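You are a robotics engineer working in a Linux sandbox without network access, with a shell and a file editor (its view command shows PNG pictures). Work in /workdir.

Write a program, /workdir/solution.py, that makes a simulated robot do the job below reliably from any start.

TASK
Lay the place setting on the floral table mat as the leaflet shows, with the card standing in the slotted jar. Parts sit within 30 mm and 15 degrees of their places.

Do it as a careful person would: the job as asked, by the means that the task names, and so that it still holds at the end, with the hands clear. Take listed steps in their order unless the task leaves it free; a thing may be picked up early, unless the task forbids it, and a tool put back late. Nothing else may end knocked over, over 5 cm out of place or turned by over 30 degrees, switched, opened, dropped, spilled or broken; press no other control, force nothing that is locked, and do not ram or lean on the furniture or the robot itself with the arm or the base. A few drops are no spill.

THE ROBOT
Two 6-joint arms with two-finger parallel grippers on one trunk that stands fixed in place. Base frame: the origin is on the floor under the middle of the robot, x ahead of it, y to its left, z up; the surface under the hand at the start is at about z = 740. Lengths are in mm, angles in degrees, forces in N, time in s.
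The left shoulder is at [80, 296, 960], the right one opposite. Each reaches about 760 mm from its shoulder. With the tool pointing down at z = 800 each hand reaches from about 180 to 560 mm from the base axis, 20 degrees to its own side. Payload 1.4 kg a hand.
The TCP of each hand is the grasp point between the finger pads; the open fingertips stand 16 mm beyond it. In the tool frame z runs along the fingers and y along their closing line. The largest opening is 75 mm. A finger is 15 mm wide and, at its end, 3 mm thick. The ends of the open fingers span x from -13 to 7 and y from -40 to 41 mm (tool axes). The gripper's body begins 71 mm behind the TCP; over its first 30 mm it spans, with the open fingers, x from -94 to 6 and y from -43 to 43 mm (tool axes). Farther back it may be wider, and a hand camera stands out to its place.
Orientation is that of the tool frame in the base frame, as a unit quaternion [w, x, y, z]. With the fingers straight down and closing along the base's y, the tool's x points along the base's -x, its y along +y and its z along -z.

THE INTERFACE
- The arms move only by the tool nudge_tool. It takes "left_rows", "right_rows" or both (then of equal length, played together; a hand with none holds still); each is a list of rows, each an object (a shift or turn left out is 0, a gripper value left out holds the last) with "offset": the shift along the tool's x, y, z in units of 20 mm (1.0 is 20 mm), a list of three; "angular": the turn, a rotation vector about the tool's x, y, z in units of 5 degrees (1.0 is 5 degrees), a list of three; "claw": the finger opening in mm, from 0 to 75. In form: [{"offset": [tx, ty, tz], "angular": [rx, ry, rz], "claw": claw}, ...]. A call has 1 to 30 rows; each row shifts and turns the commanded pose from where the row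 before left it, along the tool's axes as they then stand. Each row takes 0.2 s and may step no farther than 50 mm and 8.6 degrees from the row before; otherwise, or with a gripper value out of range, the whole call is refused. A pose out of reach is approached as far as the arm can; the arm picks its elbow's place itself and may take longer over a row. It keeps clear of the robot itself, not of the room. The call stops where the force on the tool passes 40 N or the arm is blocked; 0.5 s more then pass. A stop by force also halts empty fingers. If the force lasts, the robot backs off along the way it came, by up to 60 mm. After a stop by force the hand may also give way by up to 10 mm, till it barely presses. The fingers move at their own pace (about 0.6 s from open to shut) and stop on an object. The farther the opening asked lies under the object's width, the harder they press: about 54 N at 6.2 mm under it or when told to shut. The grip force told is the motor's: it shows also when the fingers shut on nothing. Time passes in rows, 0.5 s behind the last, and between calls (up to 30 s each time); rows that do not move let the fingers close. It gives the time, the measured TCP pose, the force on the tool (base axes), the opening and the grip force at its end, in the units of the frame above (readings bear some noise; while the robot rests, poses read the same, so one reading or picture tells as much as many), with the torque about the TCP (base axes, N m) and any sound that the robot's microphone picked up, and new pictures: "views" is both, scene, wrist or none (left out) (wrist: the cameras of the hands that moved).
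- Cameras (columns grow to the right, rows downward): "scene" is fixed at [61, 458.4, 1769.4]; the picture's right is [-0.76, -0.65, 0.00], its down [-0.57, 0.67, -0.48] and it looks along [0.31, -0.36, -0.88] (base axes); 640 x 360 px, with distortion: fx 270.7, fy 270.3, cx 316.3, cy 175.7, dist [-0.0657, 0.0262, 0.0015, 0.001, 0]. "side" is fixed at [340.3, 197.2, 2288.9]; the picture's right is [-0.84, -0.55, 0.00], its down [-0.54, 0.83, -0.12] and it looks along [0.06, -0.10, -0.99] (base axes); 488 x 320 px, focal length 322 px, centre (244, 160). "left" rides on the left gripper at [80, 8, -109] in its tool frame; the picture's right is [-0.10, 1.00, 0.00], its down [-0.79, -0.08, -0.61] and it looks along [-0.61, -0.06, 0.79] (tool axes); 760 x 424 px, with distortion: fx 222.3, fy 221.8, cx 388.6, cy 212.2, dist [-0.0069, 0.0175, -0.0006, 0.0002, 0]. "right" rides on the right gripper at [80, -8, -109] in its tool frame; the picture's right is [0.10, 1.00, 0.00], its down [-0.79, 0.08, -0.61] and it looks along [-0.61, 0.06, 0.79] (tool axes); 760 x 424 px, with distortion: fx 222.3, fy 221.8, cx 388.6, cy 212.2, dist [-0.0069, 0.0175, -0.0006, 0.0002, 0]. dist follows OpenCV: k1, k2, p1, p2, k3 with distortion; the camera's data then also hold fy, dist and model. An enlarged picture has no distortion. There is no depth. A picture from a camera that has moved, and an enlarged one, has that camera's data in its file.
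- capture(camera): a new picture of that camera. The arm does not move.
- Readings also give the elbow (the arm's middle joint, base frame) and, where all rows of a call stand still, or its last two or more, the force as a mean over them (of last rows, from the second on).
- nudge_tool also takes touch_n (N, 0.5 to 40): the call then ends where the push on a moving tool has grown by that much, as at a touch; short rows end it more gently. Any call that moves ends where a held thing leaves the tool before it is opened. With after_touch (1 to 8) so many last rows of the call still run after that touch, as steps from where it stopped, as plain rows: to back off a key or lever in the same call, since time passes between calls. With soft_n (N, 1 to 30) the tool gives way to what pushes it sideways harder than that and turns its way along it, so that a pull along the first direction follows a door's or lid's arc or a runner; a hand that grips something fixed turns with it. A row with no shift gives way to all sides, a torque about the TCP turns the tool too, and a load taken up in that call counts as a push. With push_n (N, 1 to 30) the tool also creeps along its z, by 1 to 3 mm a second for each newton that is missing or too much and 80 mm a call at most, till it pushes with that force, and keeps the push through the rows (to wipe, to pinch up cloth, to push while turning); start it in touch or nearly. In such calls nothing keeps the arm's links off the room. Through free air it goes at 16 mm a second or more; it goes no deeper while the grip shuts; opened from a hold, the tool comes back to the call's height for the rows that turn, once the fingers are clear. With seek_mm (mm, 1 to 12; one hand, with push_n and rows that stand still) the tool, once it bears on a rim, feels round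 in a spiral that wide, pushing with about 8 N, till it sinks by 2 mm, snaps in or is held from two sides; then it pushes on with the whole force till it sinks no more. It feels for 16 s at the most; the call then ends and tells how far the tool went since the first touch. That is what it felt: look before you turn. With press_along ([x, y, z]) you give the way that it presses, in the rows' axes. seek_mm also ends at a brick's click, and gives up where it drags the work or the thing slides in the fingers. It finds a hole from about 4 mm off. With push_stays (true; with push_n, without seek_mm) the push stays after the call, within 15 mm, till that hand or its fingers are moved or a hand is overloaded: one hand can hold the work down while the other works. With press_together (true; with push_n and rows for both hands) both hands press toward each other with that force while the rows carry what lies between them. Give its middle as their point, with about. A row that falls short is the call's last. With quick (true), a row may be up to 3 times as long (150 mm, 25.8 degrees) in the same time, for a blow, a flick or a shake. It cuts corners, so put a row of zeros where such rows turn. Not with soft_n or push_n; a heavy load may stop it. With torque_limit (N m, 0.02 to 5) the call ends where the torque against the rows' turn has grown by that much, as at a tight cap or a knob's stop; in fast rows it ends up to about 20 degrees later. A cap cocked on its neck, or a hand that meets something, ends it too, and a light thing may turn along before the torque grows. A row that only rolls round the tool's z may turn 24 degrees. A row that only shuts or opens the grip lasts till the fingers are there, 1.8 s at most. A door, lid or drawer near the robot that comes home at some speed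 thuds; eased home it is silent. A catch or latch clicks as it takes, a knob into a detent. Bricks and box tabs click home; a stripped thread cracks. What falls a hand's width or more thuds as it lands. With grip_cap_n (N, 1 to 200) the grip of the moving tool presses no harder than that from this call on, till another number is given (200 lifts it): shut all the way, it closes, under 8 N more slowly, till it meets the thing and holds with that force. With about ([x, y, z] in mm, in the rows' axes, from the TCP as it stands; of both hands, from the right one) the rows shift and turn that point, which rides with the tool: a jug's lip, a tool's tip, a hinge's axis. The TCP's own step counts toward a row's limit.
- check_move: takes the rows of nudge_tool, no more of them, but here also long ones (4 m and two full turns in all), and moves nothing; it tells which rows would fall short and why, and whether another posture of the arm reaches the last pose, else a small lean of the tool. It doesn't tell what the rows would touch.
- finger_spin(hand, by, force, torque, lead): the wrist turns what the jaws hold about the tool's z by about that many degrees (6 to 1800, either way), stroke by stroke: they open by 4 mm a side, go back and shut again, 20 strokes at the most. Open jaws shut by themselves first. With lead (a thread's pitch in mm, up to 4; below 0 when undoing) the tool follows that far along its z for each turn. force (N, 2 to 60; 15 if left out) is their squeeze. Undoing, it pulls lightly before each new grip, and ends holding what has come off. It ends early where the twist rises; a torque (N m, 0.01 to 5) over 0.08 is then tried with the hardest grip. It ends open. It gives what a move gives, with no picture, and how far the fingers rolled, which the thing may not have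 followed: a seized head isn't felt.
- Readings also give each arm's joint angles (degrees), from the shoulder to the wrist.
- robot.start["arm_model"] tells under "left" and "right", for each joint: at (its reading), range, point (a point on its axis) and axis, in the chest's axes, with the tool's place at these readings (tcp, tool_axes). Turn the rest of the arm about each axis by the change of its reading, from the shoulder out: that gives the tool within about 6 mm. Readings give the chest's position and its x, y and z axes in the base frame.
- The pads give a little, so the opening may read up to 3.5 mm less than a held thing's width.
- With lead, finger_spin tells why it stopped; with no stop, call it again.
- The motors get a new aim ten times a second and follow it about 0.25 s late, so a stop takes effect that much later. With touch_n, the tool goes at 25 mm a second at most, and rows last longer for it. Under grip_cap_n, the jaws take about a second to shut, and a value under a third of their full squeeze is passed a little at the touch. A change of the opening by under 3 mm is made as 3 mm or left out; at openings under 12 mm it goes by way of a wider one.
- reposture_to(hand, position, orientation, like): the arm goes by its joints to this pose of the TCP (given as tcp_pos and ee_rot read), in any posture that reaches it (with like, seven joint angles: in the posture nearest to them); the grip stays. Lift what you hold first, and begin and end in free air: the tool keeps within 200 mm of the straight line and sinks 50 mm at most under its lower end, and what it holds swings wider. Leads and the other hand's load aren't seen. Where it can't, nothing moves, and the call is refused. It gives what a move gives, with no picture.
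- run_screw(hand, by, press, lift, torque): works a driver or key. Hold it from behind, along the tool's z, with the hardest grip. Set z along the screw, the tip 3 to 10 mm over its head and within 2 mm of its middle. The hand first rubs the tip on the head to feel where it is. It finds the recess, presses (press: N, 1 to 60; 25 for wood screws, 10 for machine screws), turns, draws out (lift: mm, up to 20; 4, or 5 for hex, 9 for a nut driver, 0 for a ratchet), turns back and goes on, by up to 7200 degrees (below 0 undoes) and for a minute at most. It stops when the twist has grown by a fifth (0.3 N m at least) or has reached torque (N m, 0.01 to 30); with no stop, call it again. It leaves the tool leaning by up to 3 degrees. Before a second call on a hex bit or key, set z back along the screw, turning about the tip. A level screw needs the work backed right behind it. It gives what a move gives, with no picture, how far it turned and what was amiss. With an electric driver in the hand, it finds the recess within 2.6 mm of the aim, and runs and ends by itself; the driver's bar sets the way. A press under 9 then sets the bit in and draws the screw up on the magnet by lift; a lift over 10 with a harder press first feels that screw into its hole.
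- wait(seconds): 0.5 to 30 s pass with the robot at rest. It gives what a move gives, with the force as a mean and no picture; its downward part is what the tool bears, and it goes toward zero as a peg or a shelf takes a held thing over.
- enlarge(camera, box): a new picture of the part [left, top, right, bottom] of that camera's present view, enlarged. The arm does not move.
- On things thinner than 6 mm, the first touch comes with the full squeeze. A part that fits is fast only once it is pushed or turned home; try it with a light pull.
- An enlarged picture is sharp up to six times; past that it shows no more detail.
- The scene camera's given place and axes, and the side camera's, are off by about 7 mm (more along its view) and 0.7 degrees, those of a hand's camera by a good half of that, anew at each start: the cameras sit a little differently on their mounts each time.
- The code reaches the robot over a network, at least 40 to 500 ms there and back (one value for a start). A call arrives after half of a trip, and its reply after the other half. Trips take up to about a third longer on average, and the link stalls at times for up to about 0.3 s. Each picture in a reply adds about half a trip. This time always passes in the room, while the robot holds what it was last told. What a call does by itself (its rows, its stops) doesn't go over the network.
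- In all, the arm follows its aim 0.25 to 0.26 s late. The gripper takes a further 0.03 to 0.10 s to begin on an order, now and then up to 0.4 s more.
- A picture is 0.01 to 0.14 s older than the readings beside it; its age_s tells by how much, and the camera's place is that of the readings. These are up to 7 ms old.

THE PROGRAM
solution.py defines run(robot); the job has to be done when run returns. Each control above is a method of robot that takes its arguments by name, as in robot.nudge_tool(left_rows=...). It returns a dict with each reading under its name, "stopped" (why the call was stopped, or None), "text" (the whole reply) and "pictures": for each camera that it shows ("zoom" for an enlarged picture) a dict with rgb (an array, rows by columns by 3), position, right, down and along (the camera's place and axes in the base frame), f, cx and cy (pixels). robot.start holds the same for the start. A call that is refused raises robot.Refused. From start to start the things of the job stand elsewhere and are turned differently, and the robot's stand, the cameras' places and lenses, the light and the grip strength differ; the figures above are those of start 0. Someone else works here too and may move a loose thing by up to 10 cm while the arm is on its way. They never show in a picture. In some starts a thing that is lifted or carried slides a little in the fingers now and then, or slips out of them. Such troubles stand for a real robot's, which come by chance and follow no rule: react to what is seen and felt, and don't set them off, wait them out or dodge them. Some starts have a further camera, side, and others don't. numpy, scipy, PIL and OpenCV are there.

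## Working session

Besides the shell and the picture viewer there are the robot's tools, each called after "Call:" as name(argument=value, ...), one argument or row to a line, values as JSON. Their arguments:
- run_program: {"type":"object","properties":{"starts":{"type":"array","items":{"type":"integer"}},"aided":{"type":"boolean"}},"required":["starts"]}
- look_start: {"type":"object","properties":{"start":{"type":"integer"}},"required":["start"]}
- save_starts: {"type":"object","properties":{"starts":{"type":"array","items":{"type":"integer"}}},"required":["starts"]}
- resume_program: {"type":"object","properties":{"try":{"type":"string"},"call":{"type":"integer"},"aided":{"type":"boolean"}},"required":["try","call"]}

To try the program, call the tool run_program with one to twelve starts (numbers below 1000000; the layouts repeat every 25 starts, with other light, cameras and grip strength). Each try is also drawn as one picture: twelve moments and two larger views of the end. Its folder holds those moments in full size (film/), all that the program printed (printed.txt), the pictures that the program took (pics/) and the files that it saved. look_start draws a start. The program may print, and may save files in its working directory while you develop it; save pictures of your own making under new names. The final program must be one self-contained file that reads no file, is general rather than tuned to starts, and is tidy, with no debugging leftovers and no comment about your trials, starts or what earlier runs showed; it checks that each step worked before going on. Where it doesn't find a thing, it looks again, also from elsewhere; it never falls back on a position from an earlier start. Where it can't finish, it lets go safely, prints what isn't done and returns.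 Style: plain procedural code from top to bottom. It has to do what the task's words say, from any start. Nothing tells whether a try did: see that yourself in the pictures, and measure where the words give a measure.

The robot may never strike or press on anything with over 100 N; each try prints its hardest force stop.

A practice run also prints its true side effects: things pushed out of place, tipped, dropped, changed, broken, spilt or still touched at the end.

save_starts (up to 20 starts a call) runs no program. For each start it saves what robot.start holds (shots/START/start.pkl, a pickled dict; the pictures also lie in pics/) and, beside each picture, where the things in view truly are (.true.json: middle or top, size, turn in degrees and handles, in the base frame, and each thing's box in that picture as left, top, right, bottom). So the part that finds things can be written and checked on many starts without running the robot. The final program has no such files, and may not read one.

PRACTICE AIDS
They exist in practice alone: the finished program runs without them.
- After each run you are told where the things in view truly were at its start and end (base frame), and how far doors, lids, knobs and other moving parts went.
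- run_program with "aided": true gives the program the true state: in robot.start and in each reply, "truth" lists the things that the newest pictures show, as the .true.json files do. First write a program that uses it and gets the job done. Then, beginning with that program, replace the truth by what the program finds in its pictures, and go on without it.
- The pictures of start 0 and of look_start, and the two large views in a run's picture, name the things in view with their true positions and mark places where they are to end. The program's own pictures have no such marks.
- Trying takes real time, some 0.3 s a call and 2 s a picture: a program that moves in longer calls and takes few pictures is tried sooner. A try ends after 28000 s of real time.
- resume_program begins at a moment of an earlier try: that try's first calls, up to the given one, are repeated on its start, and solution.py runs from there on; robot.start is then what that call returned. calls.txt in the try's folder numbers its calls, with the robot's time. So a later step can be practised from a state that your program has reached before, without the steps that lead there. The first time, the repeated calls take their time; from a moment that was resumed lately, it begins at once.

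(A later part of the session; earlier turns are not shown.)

```bash
cd /workdir; cat src/60_plan.py
```

```text
# ---------------------------------------------------------------- choosing grasps and moves

# For each part: its width where it is held, the opening to come and go with, and the openings that tell it is held.
WIDTHS = {"big plate": 4, "small plate": 4, "bowl": 4, "fork": 13, "spoon": 13, "glass": 62, "jar": 46, "card": 1,
          "block": 68}
OPENINGS = {"big plate": 24, "small plate": 24, "bowl": 26, "fork": 30, "spoon": 30, "glass": 75, "jar": 70, "card": 54,
            "block": 68}
PUSH_OPENINGS = {"card": 12, "block": 68}
HELD_WIDTHS = {"big plate": (1.5, 10), "small plate": (1.5, 10), "bowl": (1.5, 11), "fork": (7, 17), "spoon": (7, 17),
               "glass": (52, 67), "jar": (36, 52), "card": (-1, 4)}
PLATE_TIP = {"big plate": 2.5, "small plate": 4.0}
LIFT, PRESS = 25.0, 8.0
PUSH_RADIUS, NEAR_HOME = 82.0, 30.0


def grasps(name):
    """Tool poses in a part's frame as the fingers come to it and as they then hold it, and a cost for each."""
    around, sides, zero = np.arange(0, 360, 10), (0, 180), [0]
    # Columns: azimuth, grip point (x, y, z), lean, tilt about the closing line, flip, twist and lean forced on the part.
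    if name in PLATES:
        inner, edge = np.array(PROFILES[name][0][-2:])
        radius, height = edge + 10 * (inner - edge) / norm(inner - edge)
        lean = -np.degrees(np.arctan2(*(edge - inner)))
        skews = zero if S.things[name][2, 3] > TABLE + 20 else (0, 5)
        rows = grid(around, zero, [radius], [height], [lean], np.arange(-40, 41, 10), sides, zero, skews)
    elif name == "bowl":
        rows = grid(around, zero, [62], [58], [-17], np.arange(-45, 46, 15), sides, zero, zero)
    elif name in ("glass", "jar"):
        rows = grid(around, zero, zero, [78] if name == "glass" else (25, 32), zero, np.arange(-70, 71, 10), zero, zero, zero)
    elif name in CUTLERY:
        rows = grid(sides, (-82, -58, -34, -10), zero, [6.5], (-24, -18, -9, 0, 9, 18, 24), np.arange(-52.5, 53, 10.5), zero,
                    (-30, -15, 0, 15, 30), zero)
        rows[:, 1] *= np.cos(np.radians(rows[:, 0]))
    else:
        rows = grid((-90, 90), (-32, -16, 0, 16, 32), zero, [46], zero, np.arange(-60, 61, 15), zero,
                    np.arange(-60, 61, 12), np.arange(-42, 43, 7))
    azimuth, x, y, z, lean, tilt, flip, twist, skew = rows.T
    point = turn(2, azimuth) @ shift(x, y, z)
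    fingers = turn(0, lean) @ turn(1, 180 + tilt) @ turn(2, flip)
    cost = np.abs(tilt) / (3 if name in PLATES else 8) + np.hypot(twist, skew) + 25 * (np.hypot(twist, skew) > 0)
    if name in CUTLERY:
        lowest = apply(point @ fingers, fingertips(WIDTHS[name]))[..., 2].min(-1)
        fingers = fingers @ shift(0, 0, (0.5 - lowest) / fingers[:, 2, 2])
        cost += lean ** 2 / 30 + np.abs(np.abs(x) - 10) / 8
    elif name == "jar":
        cost += z - 25
    come = point @ turn(2, twist) @ turn(0, skew) @ fingers
    if name == "card":
        across, along, depth = np.moveaxis(apply(inv(come), grid(zero, np.arange(-40, 41, 8), np.arange(15, 56, 8))), -1, 0)
        by_fingers = (depth < 18) & (across < 10) & (across > 0.8 * depth - 20)
        cost += np.abs(x) / 8 + np.maximum(2 * np.abs(skew) - 30, 0) - np.abs(twist) / 3
        cost[(np.abs(along) * by_fingers).max(-1) > OPENINGS[name] / 2 - 2] = np.inf
    usable = np.isfinite(cost)
    return SimpleNamespace(come=come[usable], hold=(point @ fingers)[usable], cost=cost[usable])


def backed(name, tools):
    """Tool poses from which the fingers come to a part: straight back, or up the slope of a plate's rim."""
    if name not in PLATES:
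        return tools @ shift(0, 0, -45)
    x, z = tools[..., 2, 0], tools[..., 2, 2]
    return tools @ shift(37 * x / np.hypot(x, z), 0, 37 * z / np.hypot(x, z))


def opening_for(name, pose):
    """The opening with which to come to a part at this pose or leave it; small where a plate's rim is low."""
    return 13 if name in PLATES and pose[2, 3] < TABLE + 20 else OPENINGS[name]


def overhang(name):
    """How far a part has to be drawn out from under the robot's platform before it can be lifted."""
    points = apply(S.things[name], surface_points(name))
    under = np.abs(points[:, 1]) < bounds("trunk")[1][1] + 15
    return np.max(PLATFORM_FRONT + 12 - points[under, 0], initial=0)


def within_reach(hand, tools):
    error = S.error[hand]
    return joint_margin(hand, solve_joints(inv(foot(hand, error)) @ tools) - error[:6]) > 0


def stance_cost(hand, name, tools, draw_out=0):
    """How awkward it is to take or leave a part with the tool at these poses; infinite where it cannot be done."""
    cost = np.full(tools.shape[:-2], np.inf)
    near = within_reach(hand, tools)
    tools = tools[near]
    joints = joints_for(hand, np.stack([tools, backed(name, tools), shift(draw_out, 0, LIFT) @ tools], 1))
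    margin = joint_margin(hand, joints).min(-1)
    room = np.full(len(joints), -1.0)
    width, opening = WIDTHS[name], OPENINGS[name]
    beneath = [other for other in (*SUPPORTS, *STANDS.get(name, ())) if other in S.things]
    for batch in np.array_split(np.flatnonzero(margin > 0), 1 + len(joints) // 1000):
        batch = batch[clearance(hand, joints[batch, 0], width, beneath) > -2.5]
        room[batch] = clearance(hand, joints[batch], opening, all_but(name, *beneath)).min(-1)
    cost[near] = np.where(room > 1, np.maximum(14 - margin, 0) + 1.5 * np.maximum(16 - room, 0), np.inf)
    return cost


def take_costs(name, options):
    """For each hand and each of these grasps, how awkward it is to take the part where it is."""
    return options.cost + [stance_cost(hand, name, S.things[name] @ options.come, overhang(name)) for hand in HANDS]


def set_down_tools(name, places, holds):
    """Tool poses for setting a part down. A plate is tipped on its far edge to keep the hand off what is below."""
    tools = places[:, None] @ holds
    if name in PLATES:
        foot_radius = PROFILES[name][0][1][0]
        azimuth = np.degrees(np.arctan2(holds[:, 1, 3], holds[:, 0, 3]))
        edge = turn(2, azimuth) @ shift(-foot_radius, 0, 0)
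        tools = places[:, None] @ (edge @ turn(1, -PLATE_TIP[name]) @ inv(edge) @ holds)
    return tools


def place_of(name):
    return S.things["mat"] @ shift(*PLACES[name])


def final_poses(name):
    """The poses in which to lay a part, and a cost for each."""
    place = place_of(name)
    if name == "card":
        jar = S.things["jar"]
        return (jar @ standing(0, 0, STANDS["card"]["jar"], 180 * (abs(yaw_of(jar)) > 90)))[None], np.zeros(1)
    if name == "small plate":
        place = shift(*np.clip((S.things["big plate"] - place)[:2, 3], -10, 10), 0) @ place
    yaws = np.array((-4, 0, 4) if name in CUTLERY else (0, 180) if name == "jar" else range(0, 360, 10))
    offsets = np.vstack([np.zeros(3), ring(5 if name == "small plate" else 12, 0, 4)])
    poses = place @ shift(*offsets.T)[:, None] @ turn(2, yaws)
    cost = norm(offsets, axis=1)[:, None] + np.abs(yaws) * (name in CUTLERY)
    return poses.reshape(-1, 4, 4), cost.ravel()


def in_the_way(name, pose, names, gap):
    """Which of the named things lie within the gap of the part's outline at this pose, seen from above."""
    outline = cv2.convexHull(apply(pose, surface_points(name))[:, :2].astype(np.float32))
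    return [other for other in names
            if max(cv2.pointPolygonTest(outline, tuple(point), True)
                   for point in apply(S.things[other], surface_points(other))[:, :2]) > -gap]


def spare_poses(name):
    """Free poses on the mat or the table where a part can wait, clear of the places that are still to be filled."""
    mat = S.things["mat"]
    spots = grid(np.arange(-170, 331, 50), np.arange(-450, 451, 50), np.arange(0, 360, 30))
    poses = mat @ standing(spots[:, 0], spots[:, 1], 0, spots[:, 2])
    points = apply(poses, surface_points(name))
    on_mat = (np.abs(apply(inv(mat), points)[..., :2]) - MAT_HALF).max(-1)
    poses[on_mat.min(-1) > 0, 2, 3] = TABLE
    free = (on_mat.max(-1) < -5) | (on_mat.min(-1) > 8)
    free &= (np.abs(apply(inv(S.things["table"]), points)[..., :2] - (130, 0)) < (320, 590)).all((-1, -2))
    free &= room_distance(points, all_but(name, *SUPPORTS)).min(-1) > 18
    free &= norm(points - apply(S.things[name], surface_points(name)), axis=-1).max(-1) > 45
    for other in list(PLACES)[:list(PLACES).index(name) + 1]:
        local = apply(inv(place_of(other)), points)
        free &= distance_to(other, local).min(-1) > (25 if other != name else -FAR)
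    return poses[free]


def push_tools(name, side=1):
    """Tool poses in the block's frame just before and at the touch, and a cost for each. With its card in it, the
    block is pushed at one end; the empty block is pushed at its near side with the fingers spread, which also turns it."""
    if name == "card":
        heading, half = turn(2, 90 * side), 50
        yaw, lean, tilt, flip = grid((-15, 0, 15), np.arange(-45, 46, 5), (0, 15, 30, 45), [180]).T
    else:
        heading, half = np.eye(4), 20
        yaw, lean, tilt, flip = grid([0], [0], np.arange(34, 55, 4), [0]).T
    fingers = turn(2, yaw) @ turn(0, lean) @ turn(1, 180 - tilt) @ turn(2, flip)
    x, y, z = np.moveaxis(apply(fingers, fingertips(PUSH_OPENINGS[name])), -1, 0)
    come, touch = (heading @ shift(-half - gap - x.max(-1), -y.mean(-1), 4 - z.min(-1)) @ fingers for gap in (12, 0))
    return come, touch, np.abs(yaw) + np.abs(lean) / 4 + tilt / 8


def plan_push(name, way):
    """How the fingertips push the block along a way of poses, or None."""
    come, touch, cost = push_tools(name, np.sign((inv(way[0]) @ way[-1])[1, 3]))
    present = dict(S.things)
    for block, tools in ((way[0], come), (way[-1], touch)):
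        believe(name, block @ shift(0, 0, STANDS[name]["block"] if name == "card" else 0))
        cost = cost + [stance_cost(hand, name, block @ tools) for hand in HANDS]
    S.things = present
    side, i = np.unravel_index(cost.argmin(), cost.shape)
    if np.isinf(cost.min()):
        return None
    return SimpleNamespace(name=name, hand=HANDS[side], goal=way[-1], take=way[0] @ come[i], stroke=np.array(way) @ touch[i],
                           come=inv(S.things[name]) @ way[0] @ come[i], clear=way[-1] @ come[i])


def block_slides(goal):
    """Whether the block can slide from where it is to this pose without meeting anything."""
    blocks = np.concatenate([S.things["block"][None], between(S.things["block"], goal, 20)])
    gaps = room_distance(apply(blocks, surface_points("block")), all_but("card", "block", "table")).min(-1)
    return gaps.min() > min(gaps[0] - 1.5, 5)


def block_home():
    return S.things["block"] if S.block_home is None else S.block_home


def block_miss(blocks):
    """How far from its home the block is at these poses, with its turn counted in."""
    cosine = np.clip((inv(block_home()) @ blocks)[..., 0, 0], -1, 1)
    return np.hypot(apart(blocks, block_home()), 1.7 * np.degrees(np.arccos(cosine)))


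def ways_home(blocks):
    """Ways on which spread fingers can push the empty block toward its home: a curve as tight as it will take, and
    then straight ahead."""
    relative = inv(blocks) @ block_home()
    yaws = np.degrees(np.arctan2(relative[..., 1, :1], relative[..., 0, :1])) + np.arange(-24, 25, 4)
    pivots = shift(0, np.sign(yaws) * PUSH_RADIUS, 0)
    curves = [blocks[..., None, :, :] @ pivots @ turn(2, share * yaws) @ inv(pivots) for share in np.linspace(0, 1, 5)]
    ends = curves[-1] @ shift(np.maximum((inv(curves[-1]) @ block_home())[..., 0, 3], 0), 0, 0)
    return np.stack([*curves, ends], -3)


def card_exits():
    """A card that leans in its slot wedges there and takes the block along. So where the hand reaches it only aslant,
    it first draws the block nearer and turns it until the card can stand upright. These are the poses in which card
    and block may part, the cheapest first; the hand can push the block back from each."""
    x, y, yaw = grid(np.arange(-110, 21, 10), (-15, 0, 15), np.arange(-63, 64, 7)).T
    blocks = block_home() @ standing(x, y, 0, yaw)
    free = np.array([block_slides(block) for block in blocks])
    cost = np.where(free, np.hypot(x, y) / 6 + np.abs(yaw) / 4, np.inf)
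    back, card = free & (block_miss(blocks) > NEAR_HOME), S.things["card"]
    S.things["card"] = final_poses("card")[0][0]
    pushes = np.min([stance_cost(hand, "block", blocks[back, None] @ push_tools("block")[0]) for hand in HANDS], (0, 2))
    S.things["card"] = card
    miss = block_miss(ways_home(blocks[back])[..., -1, :, :]).min(-1)
    cost[back] += 10 + miss / 2 + 2 * np.maximum(miss - NEAR_HOME, 0) + pushes / 2
    lean = np.array([0, 4, 12, 20, 30, 40])
    cost = cost[:, None] + lean + 60 * (lean > 4)
    i, j = np.unravel_index(np.argsort(cost, None)[:np.isfinite(cost).sum()], cost.shape)
    cards = blocks[i] @ shift(-20, 0, 0) @ turn(1, -lean[j]) @ shift(20, 0, STANDS["card"]["block"])
    return SimpleNamespace(blocks=blocks[i], cards=cards, cost=cost[i, j])


def plan_lift(move, exits):
    """Note in the move the tool poses by which the part is taken off its place, and what that costs."""
    out = shift([0, move.draw_out], 0, 3) @ move.take if move.draw_out else []
    move.lift = np.array([*out, shift(move.draw_out, 0, 0) @ move.take @ inv(move.hold) @ shift(0, 0, LIFT) @ move.hold])
    if exits:
        tools = exits.cards @ move.hold
        near = np.flatnonzero(within_reach(move.hand, tools))[:80]
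        cost = exits.cost[near] + stance_cost(move.hand, "card", tools[near]) / 2
        move.cost += cost.min(initial=np.inf)
        for i in near[np.argsort(cost)[:1]]:
            move.block, move.lift = exits.blocks[i], shift(0, 0, [0, LIFT + 10]) @ tools[i]


def over(move):
    """The tool's pose before the part is lowered to its goal."""
    return shift(0, 0, LIFT + 12 * (move.name == "card")) @ move.leave


def can_carry(move):
    """Whether there is a way to the part, and on from the lifted part to over its goal; that is noted in the move."""
    pose = S.things.pop(move.name)
    S.load = SimpleNamespace(hand=move.hand, name=move.name, pose=inv(move.hold))
    ends = joints_for(move.hand, np.array([move.lift[-1], over(move)]))
    move.way = find_way(move.hand, *ends, WIDTHS[move.name])
    S.load, S.things[move.name] = None, pose
    before = joints_for(move.hand, backed(move.name, move.take))
    return move.way is not None and find_way(move.hand, parked(move.hand), before, OPENINGS[move.name]) is not None


def shortlist(moves):
    """The moves that are worth a closer check: the cheapest and a spread of others; for the card, one for each hold."""
    moves = sorted(moves, key=lambda move: move.cost)
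    if moves and moves[0].name == "card":
        return sorted({(move.hand, move.hold.tobytes()): move for move in moves[::-1]}.values(), key=lambda move: move.cost)
    return moves[:6] + moves[6:150:6]


def plan_move(name, goals, goal_cost, steps=3):
    """The first move of the cheapest chain of moves that takes a part to one of the goals, or None."""
    options = grasps(name)
    takes = S.things[name] @ options.come
    draw_out = overhang(name)
    take_cost = dict(zip(HANDS, take_costs(name, options)))
    straight = np.isclose(options.come, options.hold).all((-1, -2))
    exits = card_exits() if name == "card" and S.things[name][2, 3] < TABLE + 20 else None
    best, least, steps = None, np.inf, 1 if name == "card" else steps
    for step in range(steps * np.isfinite(list(take_cost.values())).any()):
        candidates = []
        for hand in HANDS:
            usable = np.flatnonzero(np.isfinite(take_cost[hand]))
            leaves = set_down_tools(name, goals, options.hold[usable])
            cost = take_cost[hand][usable] + goal_cost[:, None] + stance_cost(hand, name, leaves)
            goal, grasp = np.nonzero(np.isfinite(cost))
            swing = joints_for(hand, leaves[goal, grasp]) - joints_for(hand, takes[usable[grasp]])
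            for total, j, i in zip(cost[goal, grasp] + norm(swing, axis=1) / 25, goal, grasp):
                candidates.append(SimpleNamespace(name=name, hand=hand, cost=total, goal=goals[j], leave=leaves[j, i],
                                                  take=takes[usable[i]], come=options.come[usable[i]],
                                                  hold=options.hold[usable[i]], last=step == 0, draw_out=draw_out))
        for move in shortlist(candidates):
            if move.cost < least:
                plan_lift(move, exits)
            if move.cost < least and can_carry(move):
                best, least = move, move.cost
        if step == steps - 1 or least < 35 * (step + 1):
            break
        spares, holds = spare_poses(name), options.hold[straight]
        onward = np.full(len(spares), np.inf)
        for hand in HANDS:
            rest = (goal_cost[:, None] + stance_cost(hand, name, goals[:, None] @ holds)).min(0) + options.cost[straight]
            usable = np.argsort(rest)[:min(60, np.isfinite(rest).sum())]
            there = stance_cost(hand, name, spares[:, None] @ holds[usable]) + rest[usable]
            onward = np.minimum(onward, there.min(1, initial=np.inf))
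        kept = np.argsort(onward)[:min(250, np.isfinite(onward).sum())]
        goals, goal_cost = spares[kept], onward[kept] + 20
        if not len(kept):
            break
    return best
```

```bash
cd /workdir; cat src/70_handle.py src/80_clear.py src/85_start.py src/90_task.py
```

```text
# ---------------------------------------------------------------- taking and setting down

def holding(move):
    low, high = HELD_WIDTHS[move.name]
    return low < opening_now(move.hand) < high


def come_to(move):
    """Bring the open hand to just before the part and correct its aim. False if the part is not where it was."""
    hand, name = move.hand, move.name
    before, opening = joints_for(hand, backed(name, move.take)), opening_for(name, S.things[name])
    if not travel(hand, before, opening):
        park(hand)
        if not travel(hand, before, opening):
            return False
    settle(hand)
    found = glance(name, S.things[name], 4) if name in PATTERNS else None
    if found is None:
        return True
    if found.score < LIKELY or apart(found.pose, S.things[name]) > 15:
        first_doubt = name not in S.doubted or apart(S.doubted[name], S.things[name]) > 10
        S.doubted[name] = S.things[name]
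        return not first_doubt
    if name not in PLATES:
        move.take = shift(*(found.pose @ move.come - move.take)[:3, 3]) @ move.take
        glide(hand, backed(name, move.take), trim=S.trim[hand])
    return True


def allow_for_depth(move):
    """Tell from the hand's height how deep the card sits in the fingers, and shift the rest of the move to suit."""
    lean = np.arccos(min((move.come @ inv(move.hold))[2, 2], 1))
    height, seat = (tool_now(move.hand) - S.things["card"])[2, 3], STANDS["card"]["block"]
    depth = (height + seat - 20 * np.sin(lean)) / np.cos(lean) - seat
    change = inv(move.hold) @ shift(0, 0, np.clip(depth - move.hold[2, 3], -10, 20)) @ move.hold
    move.hold, move.lift, move.leave = move.hold @ change, move.lift @ change, move.leave @ change
    move.way = joints_for(move.hand, true_tool(move.hand, move.way) @ change)


def take(move):
    """Close the fingers on the part. False, with the hand open and drawn back, if they do not hold it."""
    hand, name = move.hand, move.name
    reached = glide(hand, move.take, 8, trim=S.trim[hand]) and (name != "card" or settle(hand, 3, 2))
    reached = reached and norm(aim_miss(hand)[:3]) < 12
    if reached and name in CUTLERY:
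        beneath = apply(S.things[name], [move.hold[:3, 3] * (1, 0, 0)])[0]
        press = np.clip(PRESS - (beneath[2] - ground(beneath)), 3, PRESS)
        glide(hand, shift(0, 0, -press) @ move.take, 2, trim=S.trim[hand], opening=20)
    if reached and name == "card":
        set_fingers(hand, 0, grip_cap_n=5)
    if reached:
        set_fingers(hand, 0, grip_cap_n=200)
    if not (reached and holding(move)):
        draw_back(hand, name, move.take)
        return False
    if name == "card":
        allow_for_depth(move)
    del S.things[name]
    S.load = SimpleNamespace(hand=hand, name=name, pose=inv(move.hold))
    return True


def draw_back(hand, name, tool):
    set_fingers(hand, opening_for(name, S.things[name]))
    glide(hand, backed(name, tool), 7, trim=S.trim[hand])


def let_go(hand):
    """Open the hand where it is and draw it back; the part is believed to be on what lies below."""
    name = S.load.name
    S.things[name] = put_on_support(name, tool_now(hand) @ S.load.pose)
    S.load = None
    if MASS[name] > 0.1:
        stay(hand, 3, S.trim[hand])
    draw_back(hand, name, true_tool(hand, S.aim[hand]))


def carry(move):
    """Take up the held part's weight, lift it and bring it over its goal. False if that does not work."""
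    hand = move.hand
    corners = [true_tool(hand, S.aim[hand]), *move.lift]
    if hasattr(move, "block"):
        S.block_home, S.things["block"] = block_home(), move.block
    lift = np.concatenate([corners[:1]] * 3 + [between(a, b, 7) for a, b in zip(corners, corners[1:])])
    if follow(hand, np.vstack([joints_for(hand, lift), move.way])) and norm(aim_miss(hand)[:3]) < 20:
        return holding(move)
    for _ in range(3):
        if not holding(move):
            return False
        if travel(hand, move.way[-1]):
            return holding(move)
        follow(hand, paced(joint_line(S.aim[hand], raised(hand, S.aim[hand], 15))))
    return False


def set_down(move):
    """Lower the held part to its goal. False if something holds it up."""
    settle(move.hand, 3)
    glide(move.hand, move.leave, 4, trim=S.trim[move.hand])
    return (tool_now(move.hand) - move.leave)[2, 3] < (7 if move.name in ("glass", "jar") else 18)


def lower_card(move, sideways):
    """Lower the card over the slot, so far to one side. Returns how high it stays above its seat."""
    hand = move.hand
    seated = move.leave @ inv(move.hold) @ shift(sideways, 0, 0) @ move.hold
    glide(hand, shift(0, 0, 22) @ seated, 6, trim=S.trim[hand])
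    for _ in range(5):
        if abs(aim_miss(hand)[1]) < 0.8 and norm(aim_miss(hand)[:3]) < 3:
            break
        settle(hand, 0, 1)
    glide(hand, shift(0, 0, -3) @ seated, 2, trim=S.trim[hand])
    return (tool_now(hand) - seated)[2, 3]


def slot_card(move):
    """Find the jar's slot from beside it and lower the card in, trying to either side until it sinks."""
    hand, heights = move.hand, {}
    glide(hand, over(move) @ shift(0, -25 * SIDE[hand], 0))
    found = glance("jar", S.things["jar"], 3, [hand])
    if found and found.score > LIKELY:
        S.things["jar"] = found.pose
    else:
        locate("jar")
    move.leave = final_poses("card")[0][0] @ move.hold
    if not travel(hand, joints_for(hand, over(move))):
        return False
    for sideways in (0, 2, -2, 4, -4, 1, -1, 3, -3, 6, -6, 8, -8):
        heights[sideways] = lower_card(move, sideways)
        if heights[sideways] < max(6, np.median(list(heights.values())) - 7):
            return True
        glide(hand, shift(0, 0, 25) @ true_tool(hand, S.aim[hand]), 6, trim=S.trim[hand])
        lowest = min(heights, key=heights.get)
        if heights[lowest] < np.median(list(heights.values())) - 7:
            if lower_card(move, lowest) < heights[lowest] + 3:
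                return True
            glide(hand, shift(0, 0, 25) @ true_tool(hand, S.aim[hand]), 6, trim=S.trim[hand])
    return False


def put_back(move):
    """Return the held part to where it was taken."""
    if travel(move.hand, joints_for(move.hand, move.lift[-1])):
        for tool in (*move.lift[-2::-1], move.take):
            glide(move.hand, tool, 4)


def carry_out(move):
    """Make one move. The hand ends empty, and the part is believed to be where the hand left or lost it."""
    if not come_to(move) or not take(move):
        return
    arrived = False
    try:
        arrived = carry(move) and (slot_card if move.name == "card" else set_down)(move)
    finally:
        if not arrived and holding(move):
            put_back(move)
        let_go(move.hand)


# ---------------------------------------------------------------- making room

AWKWARD = 80.0


def set_aside(name, poses):
    """Move a part that is in the way to one of these poses. False if there is no such move."""
    move = plan_move(name, poses, apart(poses, S.things[name]) / 30, 1) if len(poses) else None
    if move:
        carry_out(move)
        locate(name)
    return move is not None


def push_block(move):
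    hand, name = move.hand, move.name
    S.block_home = block_home()
    if come_to(move):
        if glide(hand, move.take, 8, trim=S.trim[hand], opening=PUSH_OPENINGS[name]):
            corners = [move.take, *move.stroke]
            stroke = np.concatenate([between(a, b, 4) for a, b in zip(corners, corners[1:])])
            follow(hand, joints_for(hand, stroke), trim=S.trim[hand])
        believe(name, move.goal @ inv(S.things["block"]) @ S.things[name])
        glide(hand, backed(name, move.clear), 7, trim=S.trim[hand])
    if name == "card":
        locate(name)


def push_block_aside(name):
    """Push the block along a free way, and one by which it can go back, if that makes a part much easier to take."""
    present, block = dict(S.things), S.things["block"]
    best, least = None, take_costs(name, grasps(name)).min() - 25
    for along in np.outer((35, 45, 60, 75, 90, 110), (1, -1)).ravel():
        goal = block @ shift(0, along, 0)
        if block_slides(goal) and plan_push("card", [goal, block]) and (move := plan_push("card", [block, goal])):
            believe("card", goal @ inv(block) @ S.things["card"])
            cost = take_costs(name, grasps(name)).min() + abs(along) / 5
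            S.things = dict(present)
            if cost < least:
                best, least = move, cost
    if best:
        push_block(best)
    return best is not None


def return_block():
    """Push the block back to where it stood, with its card or without."""
    for _ in range(3 * (S.block_home is not None)):
        if S.things["card"][2, 3] > TABLE + 20:
            name = "block"
            confirm(name)
            ways = ways_home(S.things["block"])
        else:
            name, along = "card", (inv(S.things["block"]) @ block_home())[1, 3]
            ways = S.things["block"] @ shift(0, along * np.array([(0, 1), (0, 0.8), (0, 0.6)]), 0)
        miss, misses = block_miss(S.things["block"]), block_miss(ways[:, -1])
        moves = (plan_push(name, ways[i]) for i in np.argsort(misses) if miss > max(NEAR_HOME, misses[i] + 8))
        move = next(filter(None, moves), None)
        if move is None:
            break
        push_block(move)


def make_room(name, waiting, cost):
    """Shift a waiting thing that keeps the hand from a much better move of a part. False if there is none."""
    if "card" in waiting and apart(S.things["card"], S.things[name]) < 300 and S.shifted.count((name, "card")) < 2:
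        locate("card")
        if push_block_aside(name):
            S.shifted.append((name, "card"))
            return True
    present, loose = S.things, [other for other in waiting if other != "card" and (name, other) not in S.shifted]
    S.things = {other: pose for other, pose in present.items() if other not in loose}
    move = plan_move(name, *final_poses(name)) if loose else None
    S.things = present
    if move is None or move.cost > cost - 30:
        return False
    tools = np.array([move.take, move.leave])
    joints = joints_for(move.hand, np.concatenate([tools, backed(name, tools), shift(0, 0, LIFT) @ tools]))
    centres, radii = arm_balls(move.hand, joints, OPENINGS[name])
    centres, radii = centres.reshape(-1, 3), np.tile(radii, len(joints))
    other = min(loose, key=lambda other: room_distance(centres, [other], radii).min())
    S.shifted.append((name, other))
    locate(other)
    poses = spare_poses(other)
    return set_aside(other, poses[(distance_to(other, apply(inv(poses), centres)) - radii).min(-1) > 15])


def wake(robot):
    S.robot, S.reading, S.working, S.load, S.block_home = robot, robot.start, None, None, None
    S.random, S.wood, S.doubted, S.shifted = np.random.default_rng(0), {}, {}, []
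    S.error = {hand: ERROR_MEAN.copy() for hand in HANDS}
    S.aim = {hand: read_joints(hand) for hand in HANDS}
    S.command, S.trim, S.slack = dict(S.aim), dict.fromkeys(HANDS, 0.0), dict.fromkeys(HANDS, np.zeros(6))
    S.lens = {hand: robot.start["pictures"][hand] for hand in HANDS}
    S.mount = {hand: inv(foot(hand) @ chain(S.aim[hand])[-1]) @ given_pose(S.lens[hand]) for hand in HANDS}
    S.library = {hand: posture_library(hand) for hand in HANDS}
    S.things = {"trunk": np.eye(4), "mat": shift(390, 0, MAT_TOP), "unseen": shift(350, 0, TABLE),
                "walls": shift(350, -115, TABLE)}
    for hand in HANDS:
        park(hand)


def calibrate_arms():
    views = [view for hand in HANDS for view in calibrate(hand)]
    for softness in (30, 6, 2):
        fit_arms(views, softness)
    S.things["table"] = S.things["walls"] = S.things["unseen"] = shift(0, 0, TABLE - MAT_TOP) @ S.things["mat"]
    return views


# ---------------------------------------------------------------- the job

def is_laid(name):
    pose, place = S.things[name], place_of(name)
    turned = wrap(yaw_of(pose) - yaw_of(place), 360 if name in CUTLERY else 180) if name in TURNS else 0
    distance, angle, height = (25, 12, 18) if name == "card" else (21, 9, 8)
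    return apart(pose, place) < distance and abs(turned) < angle and abs((pose - place)[2, 3]) < height


def lay(name):
    """Bring a part to its place, in as many moves as it takes."""
    steps = 3
    for _ in range(10):
        locate(name)
        if name == "card":
            return_block()
        if apart(S.things[name], place_of(name)) < 120:
            check_mat()
        if is_laid(name):
            return
        for beneath in STANDS.get(name, ()):
            if beneath in PLACES and not is_laid(beneath):
                raise Unfinished(f"the {name} has to wait for the {beneath}")
        waiting = [other for other in PLACES if other != name and not is_laid(other)]
        blocking = in_the_way(name, place_of(name), waiting, 8) if name != "card" else []
        if blocking:
            locate(blocking[0])
            if not set_aside(blocking[0], spare_poses(blocking[0])):
                raise Unfinished(f"the {blocking[0]} is in the way of the {name} and cannot be moved")
            continue
        move = plan_move(name, *final_poses(name), steps)
        if (move is None or move.cost > AWKWARD) and make_room(name, waiting, move.cost if move else np.inf):
            continue
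        if move is None:
            raise Unfinished(f"the arms find no way to move the {name}")
        carry_out(move)
        steps = 3 if move.last else max(steps - 1, 2)
    raise Unfinished(f"the {name} does not come to lie in its place")


def out_of_place():
    """The parts that a new look does not show in their places. A card that stands in its place vouches for the jar."""
    views, missing = mat_views(), []
    for name in list(PLACES)[::-1]:
        if name == "jar" and "card" not in missing:
            continue
        found = fit(name, S.things[name], views, 4)
        plain = name != "card" and found.score > SURE and apart(found.pose, S.things[name]) < 8
        if not (is_laid(name) and (plain or confirm(name) and is_laid(name))):
            missing.insert(0, name)
    return missing


def run(robot):
    missing = list(PLACES)
    wake(robot)
    try:
        calibrate_arms()
        survey()
        for _ in range(3):
            for name in missing:
                try:
                    lay(name)
                except Unfinished as reason:
                    print(reason)
            missing = out_of_place()
            if not missing:
                break
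    except Unfinished as reason:
        print(reason)
    for hand in HANDS:
        park(hand)
    print("Not done: " + ", ".join(missing) if missing else "The place setting is laid.")
```

```bash
cd /workdir; cat tools/devhook.py tools/main_full.py tools/sub.py tools/offline.py; cat tools/main_card.py; cat /tmp/v1.py; ls tools runs
```

```text
# ================================================================ development harness
import pickle, time, traceback
np.set_printoptions(suppress=True, linewidth=200, precision=1)
_LOG = open("log.txt", "w")
def log(*a): print(*a, file=_LOG, flush=True)
TRUE_NAMES = {"blue-rimmed plate": "big plate", "small lattice plate": "small plate", "blue floral bowl": "bowl", "bamboo fork": "fork",
    "bamboo spoon": "spoon", "green glass": "glass", "slotted jar": "jar", "green-edged card": "card", "floral table mat": "mat",
    "card block": "block", "cutlery rest": "rest", "place setting leaflet": "leaflet"}
TRUTH = {}
VIEWS = []
def note_truth(r):
    for t in r.get("truth", []) or []:
        n = TRUE_NAMES.get(t["name"]) or (("big riser" if t["size"][0] > 120 else "small riser") if t["name"] == "plate riser" else t["name"])
        TRUTH[n] = t
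def truth_pose(n, t=None):
    t = t or TRUTH[n]; c = t["centre"]
    if n == "mat": return standing(c[0], c[1], MAT_TOP, t["yaw"] + 90)
    P = standing(c[0], c[1], c[2] - t["size"][2] / 2, t["yaw"] + 90)
    if n == "leaflet": P = P @ shift(-96.5, 0, 0)
    if n in ("fork", "spoon") and t["tilt"]:
        P = standing(c[0], c[1], c[2], t["yaw"] + 90) @ turn(1, -t["tilt"]) @ shift(0, 0, -6.5)
    return P
def gauge(): return S.things["mat"] @ inv(truth_pose("mat"))
def truth_here(n): return gauge() @ truth_pose(n)
class Spy:
    def __init__(s, robot): s.r = robot; s.start = robot.start; s.Refused = robot.Refused; s.n = 0; note_truth(robot.start)
    def __getattr__(s, name):
        def call(**k):
            r = getattr(s.r, name)(**k); s.n += 1; note_truth(r)
            if name == "nudge_tool":
                h = "left" if "left_rows" in k else "right"
                extra = [l for l in r["text"].split("\n") if not l.startswith(("clock", "left_", "right_", "chest", "left joints", "right joints", "stops so far", "hardest press", "stopped in"))]
                old = S.reading; S.reading = r; q = read_joints(h); S.reading = old
                T = true_tool(h, q); miss = T[:3, 3] - true_tool(h, S.aim[h])[:3, 3]
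                log(f"#{s.n} t{r['clock']:.0f} {h[0]} n{len(k[h + '_rows'])}", T[:3, 3], "miss", miss, "q", q.round(0), "F", r[h + "_force"], "op", r[h + "_opening"], r[h + "_grip_force"],
                    {a: b for a, b in k.items() if "rows" not in a} or "", r["stopped"] or "", extra or "")
            elif name != "check_move": log(f"#{s.n} {name}", k)
            return r
        return call
_take_view = take_view
def take_view(*a, **k):
    v = _take_view(*a, **k); v.call = S.robot.n
    light = SimpleNamespace(hand=v.hand, lens={k: x for k, x in v.lens.items() if k not in ("rgb", "truth")}, joints=v.joints, shape=v.free.shape, free=np.packbits(v.free))
    VIEWS.append(dict(view=light, truth=dict(TRUTH), things=dict(S.things), call=S.robot.n, tag=getattr(S, "tag", None)))
    return v
def dump():
    out = []
    for d in VIEWS:
        v = d["view"]
        out.append(dict(d, view=dict(vars(v), pose=true_camera(v.hand, v.joints))))
    pickle.dump(dict(views=out, error=S.error, mount=S.mount, things=S.things, truth=TRUTH, wood=S.wood, gauge=getattr(S, 'gauge', None)), open("views.pkl", "wb"))

def start_key(robot):
    p = robot.start["pictures"]["left"]
    return f"{p['f']:.1f}_{p['cx']:.1f}_{p['cy']:.1f}_{robot.start['left_tcp_pos'][0]:.0f}_{robot.start['right_tcp_pos'][1]:.0f}"
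def dev_start(robot, cached=True):
    spy = Spy(robot); wake(spy); key = start_key(robot)
    if cached and key in CACHE:
        c = CACHE[key]; S.error = {h: np.array(c[h]) for h in HANDS}; S.things["mat"] = np.array(c["mat"])
        S.things["table"] = S.things["walls"] = S.things["unseen"] = shift(0, 0, TABLE - MAT_TOP) @ S.things["mat"]
    else:
        t = time.process_time(); views = calibrate_arms()
        log("calibration", time.process_time() - t, [np.median(np.abs(line_misses(v.pose, S.things["mat"], *v.line))).round(2).item() for v in views])
        for h in HANDS: log(h, S.error[h].round(2))
        import json; json.dump({key: dict(left=S.error["left"].tolist(), right=S.error["right"].tolist(), mat=S.things["mat"].tolist())}, open("calib.json", "w"))
    S.gauge = S.things["mat"] @ inv(truth_pose("mat")); log("gauge", to_vector(S.gauge))
    VIEWS.clear()
def gauge(): return S.gauge
def things_from_truth():
    S.things.pop("unseen", None)
    for n in TRUTH:
        if n != "mat": S.things[n] = truth_here(n)
    m = S.things["mat"]
    if "leaflet" not in S.things: S.things["leaflet"] = m @ shift(230, 0, -5)
    for p, r in (("big plate", "big riser"), ("small plate", "small riser")): S.things.setdefault(r, shift(0, 0, -30) @ S.things[p])
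    S.things.setdefault("block", shift(0, 0, -7) @ S.things["card"])
def peek(name, cam="side", note=""):
    TRUTH.pop(name, None) if name != "mat" else None
    for c in (cam, "scene", S.working):
        try: S.robot.capture(camera=c)
        except Exception as e: continue
        if name in TRUTH: break
    t = TRUTH.get(name)
    log("   PEEK", note, name, t and (t["centre"], "yaw", t["yaw"], "tilt", t["tilt"], t["foot_top_z"]))
def describe(m):
    q = joints_for(m.hand, np.array([m.take, m.leave]))
    mis = to_vector(inv(m.hold) @ m.come)[3:]; R = (m.come @ inv(m.hold))
    return f"{m.name:11s} {m.hand[0]} c{m.cost:4.0f} {'last' if m.last else 'via ' + str(to_vector(m.goal)[[0,1,5]].round())} q{q[0].round().astype(int)}->{q[1].round().astype(int)} mis{norm(mis):.0f} lean{np.degrees(np.arccos(min(R[2,2],1))):.0f} at{m.hold[:3,3].round()}"
def guarded(main):
    def run(robot):
        try: main(robot)
        except Exception: log(traceback.format_exc()); print(traceback.format_exc()[-600:])
        dump()
    return run

def versus(name, pose):
    if name not in TRUTH or not hasattr(S, "gauge"): return to_vector(pose)[[0, 1, 2, 5]]
    T = truth_here(name); d = (pose - T)[:3, 3]
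    return f"{to_vector(pose)[[0, 1, 2, 5]].round().astype(int)} err{d.round().astype(int)}" + (f" yaw{wrap(yaw_of(pose) - yaw_of(T), 360 if name in CUTLERY else 180):.0f}" if name in TURNS else "") + (f" tilt{TRUTH[name]['tilt']}" if TRUTH[name]["tilt"] else "")
def watch():
    g = globals()
    def wrap_(fname, after, tag=None):
        f = g[fname]
        def w(*a, **k):
            old = getattr(S, "tag", None)
            if tag: S.tag = tag(*a)
            t = time.process_time()
            try: r = f(*a, **k)
            finally: S.tag = old
            text = after(r, *a)
            if text is not None: log(f"{fname} @{S.robot.n}", text, f"({time.process_time() - t:.0f}s)")
            return r
        g[fname] = w
    wrap_("sweep", lambda r, *a: None, lambda *a: "sweep")
    wrap_("look_at", lambda r, *a: None if r else "NO VIEW", lambda h, n, e: n)
    wrap_("search", lambda r, n, v, *a: f"{n} v{len(v)} " + (f"{r[0].score:.2f} seen{r[0].seen:.1f} {versus(n, r[0].pose)} next{[round(float(f.score), 2) for f in r[1:]]}" if r else "NONE"))
    wrap_("glance", lambda r, n, p, *a: f"{n} " + (f"{r.score:.2f} seen{r.seen:.1f} moved{(r.pose - p)[:2, 3].round()} {versus(n, r.pose)}" if r else "none"), lambda n, *a: "glance " + n)
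    wrap_("plan_move", lambda r, n, *a: describe(r) + f" out{r.draw_out:.0f}" if r else n + " NONE")
    for f in ("come_to", "carry", "set_down"): wrap_(f, lambda r, *a: None if r else "FAILED")
    wrap_("take", lambda r, m: f"{m.name} {r} width {opening_now(m.hand)}")
    wrap_("slot_card", lambda r, m: r, lambda m: "slot")
    wrap_("push_block", lambda r, m: f"{m.hand} goal {to_vector(m.goal)[[0, 1, 5]].round()} dir {m.come[:3, 2].round(1)}")
    wrap_("make_room", lambda r, n, *a: f"{n} {r}")
    wrap_("set_aside", lambda r, n, *a: f"{n} {r}")
    wrap_("out_of_place", lambda r: r)
    wrap_("lay", lambda r, n: f"{n} DONE off {to_vector(inv(place_of(n)) @ S.things[n])[[0, 1, 2, 5]].round()}")
_run, _wake, _calibrate_arms = run, wake, calibrate_arms
@guarded
def run(robot):
    global wake, calibrate_arms
    dev_start(robot); watch()
    wake = calibrate_arms = lambda *a: None
    _run(robot)
    log("cpu", time.process_time())
    log("block believed", to_vector(inv(S.gauge) @ S.things["block"]), "home", to_vector(inv(S.gauge) @ block_home()))
    if S.block_home is not None: look_at("left", "block", []); peek("block", "left")
def sub(f,a,b):
    f='/workdir/src/'+[x for x in __import__('os').listdir('/workdir/src') if x.startswith(f)][0]
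    s=open(f).read(); assert s.count(a)==1,(f,a,s.count(a)); open(f,'w').write(s.replace(a,b))
"""Offline: load the sources and a layout's truth."""
import glob, json, pickle, sys, time, os
os.chdir('/workdir')
src = "".join(open(f).read() for f in sorted(glob.glob('src/*.py')))
open('view/lib.py','w').write(src)
exec(compile(src, 'view/lib.py', 'exec'))
hook = open('tools/devhook.py').read().replace('open("log.txt", "w")', 'sys.stdout')
exec(hook)
def layout_truth(s):
    TRUTH.clear()
    for f in glob.glob(f'shots/{s}/pics/*.true.json'):
        note_truth({"truth": json.load(open(f))['things']})
    for f in glob.glob(f'runs/*_start{s}/views.pkl'):
        for n, t in pickle.load(open(f, 'rb'))['truth'].items(): TRUTH.setdefault(n, t) if n in ('leaflet', 'rest') else None
    return dict(TRUTH)
def load_layout(s):
    layout_truth(s)
    S.error = {h: ERROR_MEAN.copy() for h in HANDS}
    S.aim = {h: parked(h) for h in HANDS}; S.load = None; S.library = {h: posture_library(h) for h in HANDS}; S.shifted = []; S.block_home = None
    S.things = {n: truth_pose(n) for n in TRUTH}
    m = S.things["mat"]
    S.things["trunk"] = np.eye(4); S.things["table"] = S.things["walls"] = shift(0, 0, -5) @ m
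    if "leaflet" not in S.things: S.things["leaflet"] = m @ shift(230, 0, -5)
    for p, r in (("big plate", "big riser"), ("small plate", "small riser")): S.things[r] = shift(0, 0, -30) @ S.things[p]
    if "block" not in S.things: S.things["block"] = shift(0, 0, -7) @ S.things["card"]
def last_run():
    return sorted(glob.glob('runs/*'), key=os.path.getmtime)[-1]
def load_views(d):
    """Views of a try, with their pictures."""
    D = pickle.load(open(d + '/views.pkl', 'rb')); out = []
    files = {}
    for f in sorted(glob.glob(d + '/pics/*.json')):
        if 'true' in f: continue
        j = json.load(open(f)); files.setdefault((tuple(np.round(j['position'], 1)), round(j['f'], 1), round(j['cx'], 1), round(j['cy'], 1)), []).append(f[:-5] + '.png')
    for e in D['views']:
        v = SimpleNamespace(**e['view']); l = v.lens
        fs = files[(tuple(np.round(l['position'], 1)), round(l['f'], 1), round(l['cx'], 1), round(l['cy'], 1))]
        v.file = fs.pop(0) if len(fs) > 1 else fs[0]
        l['rgb'] = cv2.imread(v.file)[..., ::-1]; v.rgb = l['rgb'].astype(np.float32)
        v.free = np.unpackbits(v.free)[:v.shape[0] * v.shape[1]].reshape(v.shape); v.truth = e['truth']; v.things = e['things']; v.tag = e['tag']; v.call = e['call']
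        out.append(v)
    S.error, S.mount, S.things, S.load = D['error'], D['mount'], D['things'], None
    return out, D
def draw(im, v, p, c=(0, 255, 0), closed=True):
    p = np.array(p, float); q = np.roll(p, -1, 0)
    pts = np.vstack([np.linspace(a, b, 12) for a, b in list(zip(p, q))[:None if closed else -1]])
    cv2.polylines(im, [(project(v, pts) * 16).astype(np.int32)], False, c, 1, cv2.LINE_AA, 4)
def montage(ims, cols, size=None, out='view/a.png'):
    ims = [cv2.resize(i, size or ims[0].shape[1::-1], interpolation=cv2.INTER_AREA) for i in ims]
    while len(ims) % cols: ims.append(np.zeros_like(ims[0]))
    cv2.imwrite(out, np.vstack([np.hstack(ims[i:i + cols]) for i in range(0, len(ims), cols)]))
def bgr(v): return np.ascontiguousarray(v.lens['rgb'][..., ::-1])
def top_map(x0=380, x1=920, y0=0, y1=560, k=1.1, extra=()):
    im = np.full((int((x1 - x0) * k), int((y1 - y0) * k), 3), 255, np.uint8)
    px = lambda p: np.c_[(y1 - p[:, 1]) * k, (x1 - p[:, 0]) * k].astype(np.int32)
    for i, n in enumerate(S.things):
        if n in ('trunk', 'walls', 'unseen'): continue
        h = cv2.convexHull(px(apply(S.things[n], surface_points(n))))
        c = [int(v) for v in np.random.default_rng(i).integers(0, 200, 3)]
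        cv2.polylines(im, [h], True, c, 1, cv2.LINE_AA); cv2.putText(im, n, tuple(int(v) for v in h[:, 0].mean(0)), 0, 0.4, c)
    for pts in extra:
        for p in px(pts): cv2.circle(im, tuple(int(v) for v in p), 1, (0, 0, 255), -1)
    return im
def load_state(d, call):
    """The beliefs of a try at the first view from this call on."""
    vs, D = load_views(d); v = next(v for v in vs if v.call >= call)
    S.things = dict(v.things); S.aim = {h: parked(h) for h in HANDS}; S.library = {h: posture_library(h) for h in HANDS}
    S.shifted = []; S.block_home = None; S.wood = D['wood']; S.gauge = D['gauge']; TRUTH.clear(); TRUTH.update(v.truth)
    return vs
@guarded
def run(robot):
    global set_fingers, push_block, carry
    dev_start(robot); things_from_truth(); watch()
    S.wood["left"] = S.wood["right"] = learn_wood(sweep("left", table_points("left"), 2))
    _push, _carry = push_block, carry
    def push_block(m):
        peek("block", note="before push"); log("believed", to_vector(inv(S.gauge) @ S.things["block"]))
        _push(m); peek("block", note="after push")
    def carry(m):
        if m.name == "card": peek("block", note="gripped"); log("exit", to_vector(inv(S.gauge) @ getattr(m, "block", S.gauge)), "hold", m.hold[:3, 3])
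        r = _carry(m)
        if m.name == "card": peek("block", note="carried")
        return r
    peek("block", note="start")
    for name in ("jar", "card"):
        try: lay(name)
        except Unfinished as e: log(e)
    park("left"); peek("card"); peek("block")
exec(open('/workdir/tools/offline.py').read())
vs,D=load_views(sys.argv[1]); calls=list(map(int,sys.argv[2:]))
ims=[]
for v in vs:
    if v.call in calls:
        im=bgr(v); cv2.putText(im,f"{v.call} {v.tag}",(5,20),0,0.7,(0,0,255),2); ims.append(im)
montage(ims,3,(507,283))
runs:
002_start1
004_start3
005_start5
006_start5
007_start2
007_start5
007_start7
008_start5
009_start2
010_start5
011_start5
012_start5
013_start17
013_start5
014_start5
015_start5
016_start1
016_start22
017_start0
017_start10
017_start11
017_start12
017_start13
017_start2
017_start3
017_start4
017_start6
017_start7
017_start8
017_start9
018_start0
018_start17
018_start23
018_start5
019_start0
019_start17
019_start2
019_start5
020_start27
020_start28
020_start29
020_start39
020_start40
020_start41
020_start43
020_start44
021_start22
021_start27
021_start41
021_start43
021_start44
022_start41
022_start51
022_start67
022_start70
022_start71
022_start72
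022_start73
023_start43
023_start67
023_start72
024_start24
024_start51
024_start6
024_start67
024_start72
024_start73
025_start73
026_start24
026_start51
026_start6
026_start67
026_start72
026_start73
027_start44
027_start51
027_start67
027_start72
027_start73
028_start24
028_start44
028_start51
028_start6
028_start67
028_start72
028_start73
029_start51
029_start6
029_start67
029_start72
029_start73
030_start24
030_start51
030_start6
030_start67
030_start70
030_start72
030_start73

tools:
calviews.py
data.py
devhook.py
fit2.py
fitmodel.py
groups.py
handview.py
jumps.py
lib0.py
lib1.py
main_cal.py
main_cal2.py
main_cal3.py
main_card.py
main_card2.py
main_fric.py
main_full.py
main_grip.py
main_phys.py
main_q.py
main_survey.py
matfit.py
mont.py
offline.py
plan_all.py
rooms.py
sub.py
summ.py
summ2.py
tmpl.py
tmpl2.py
viewerr.py
zm.py
```

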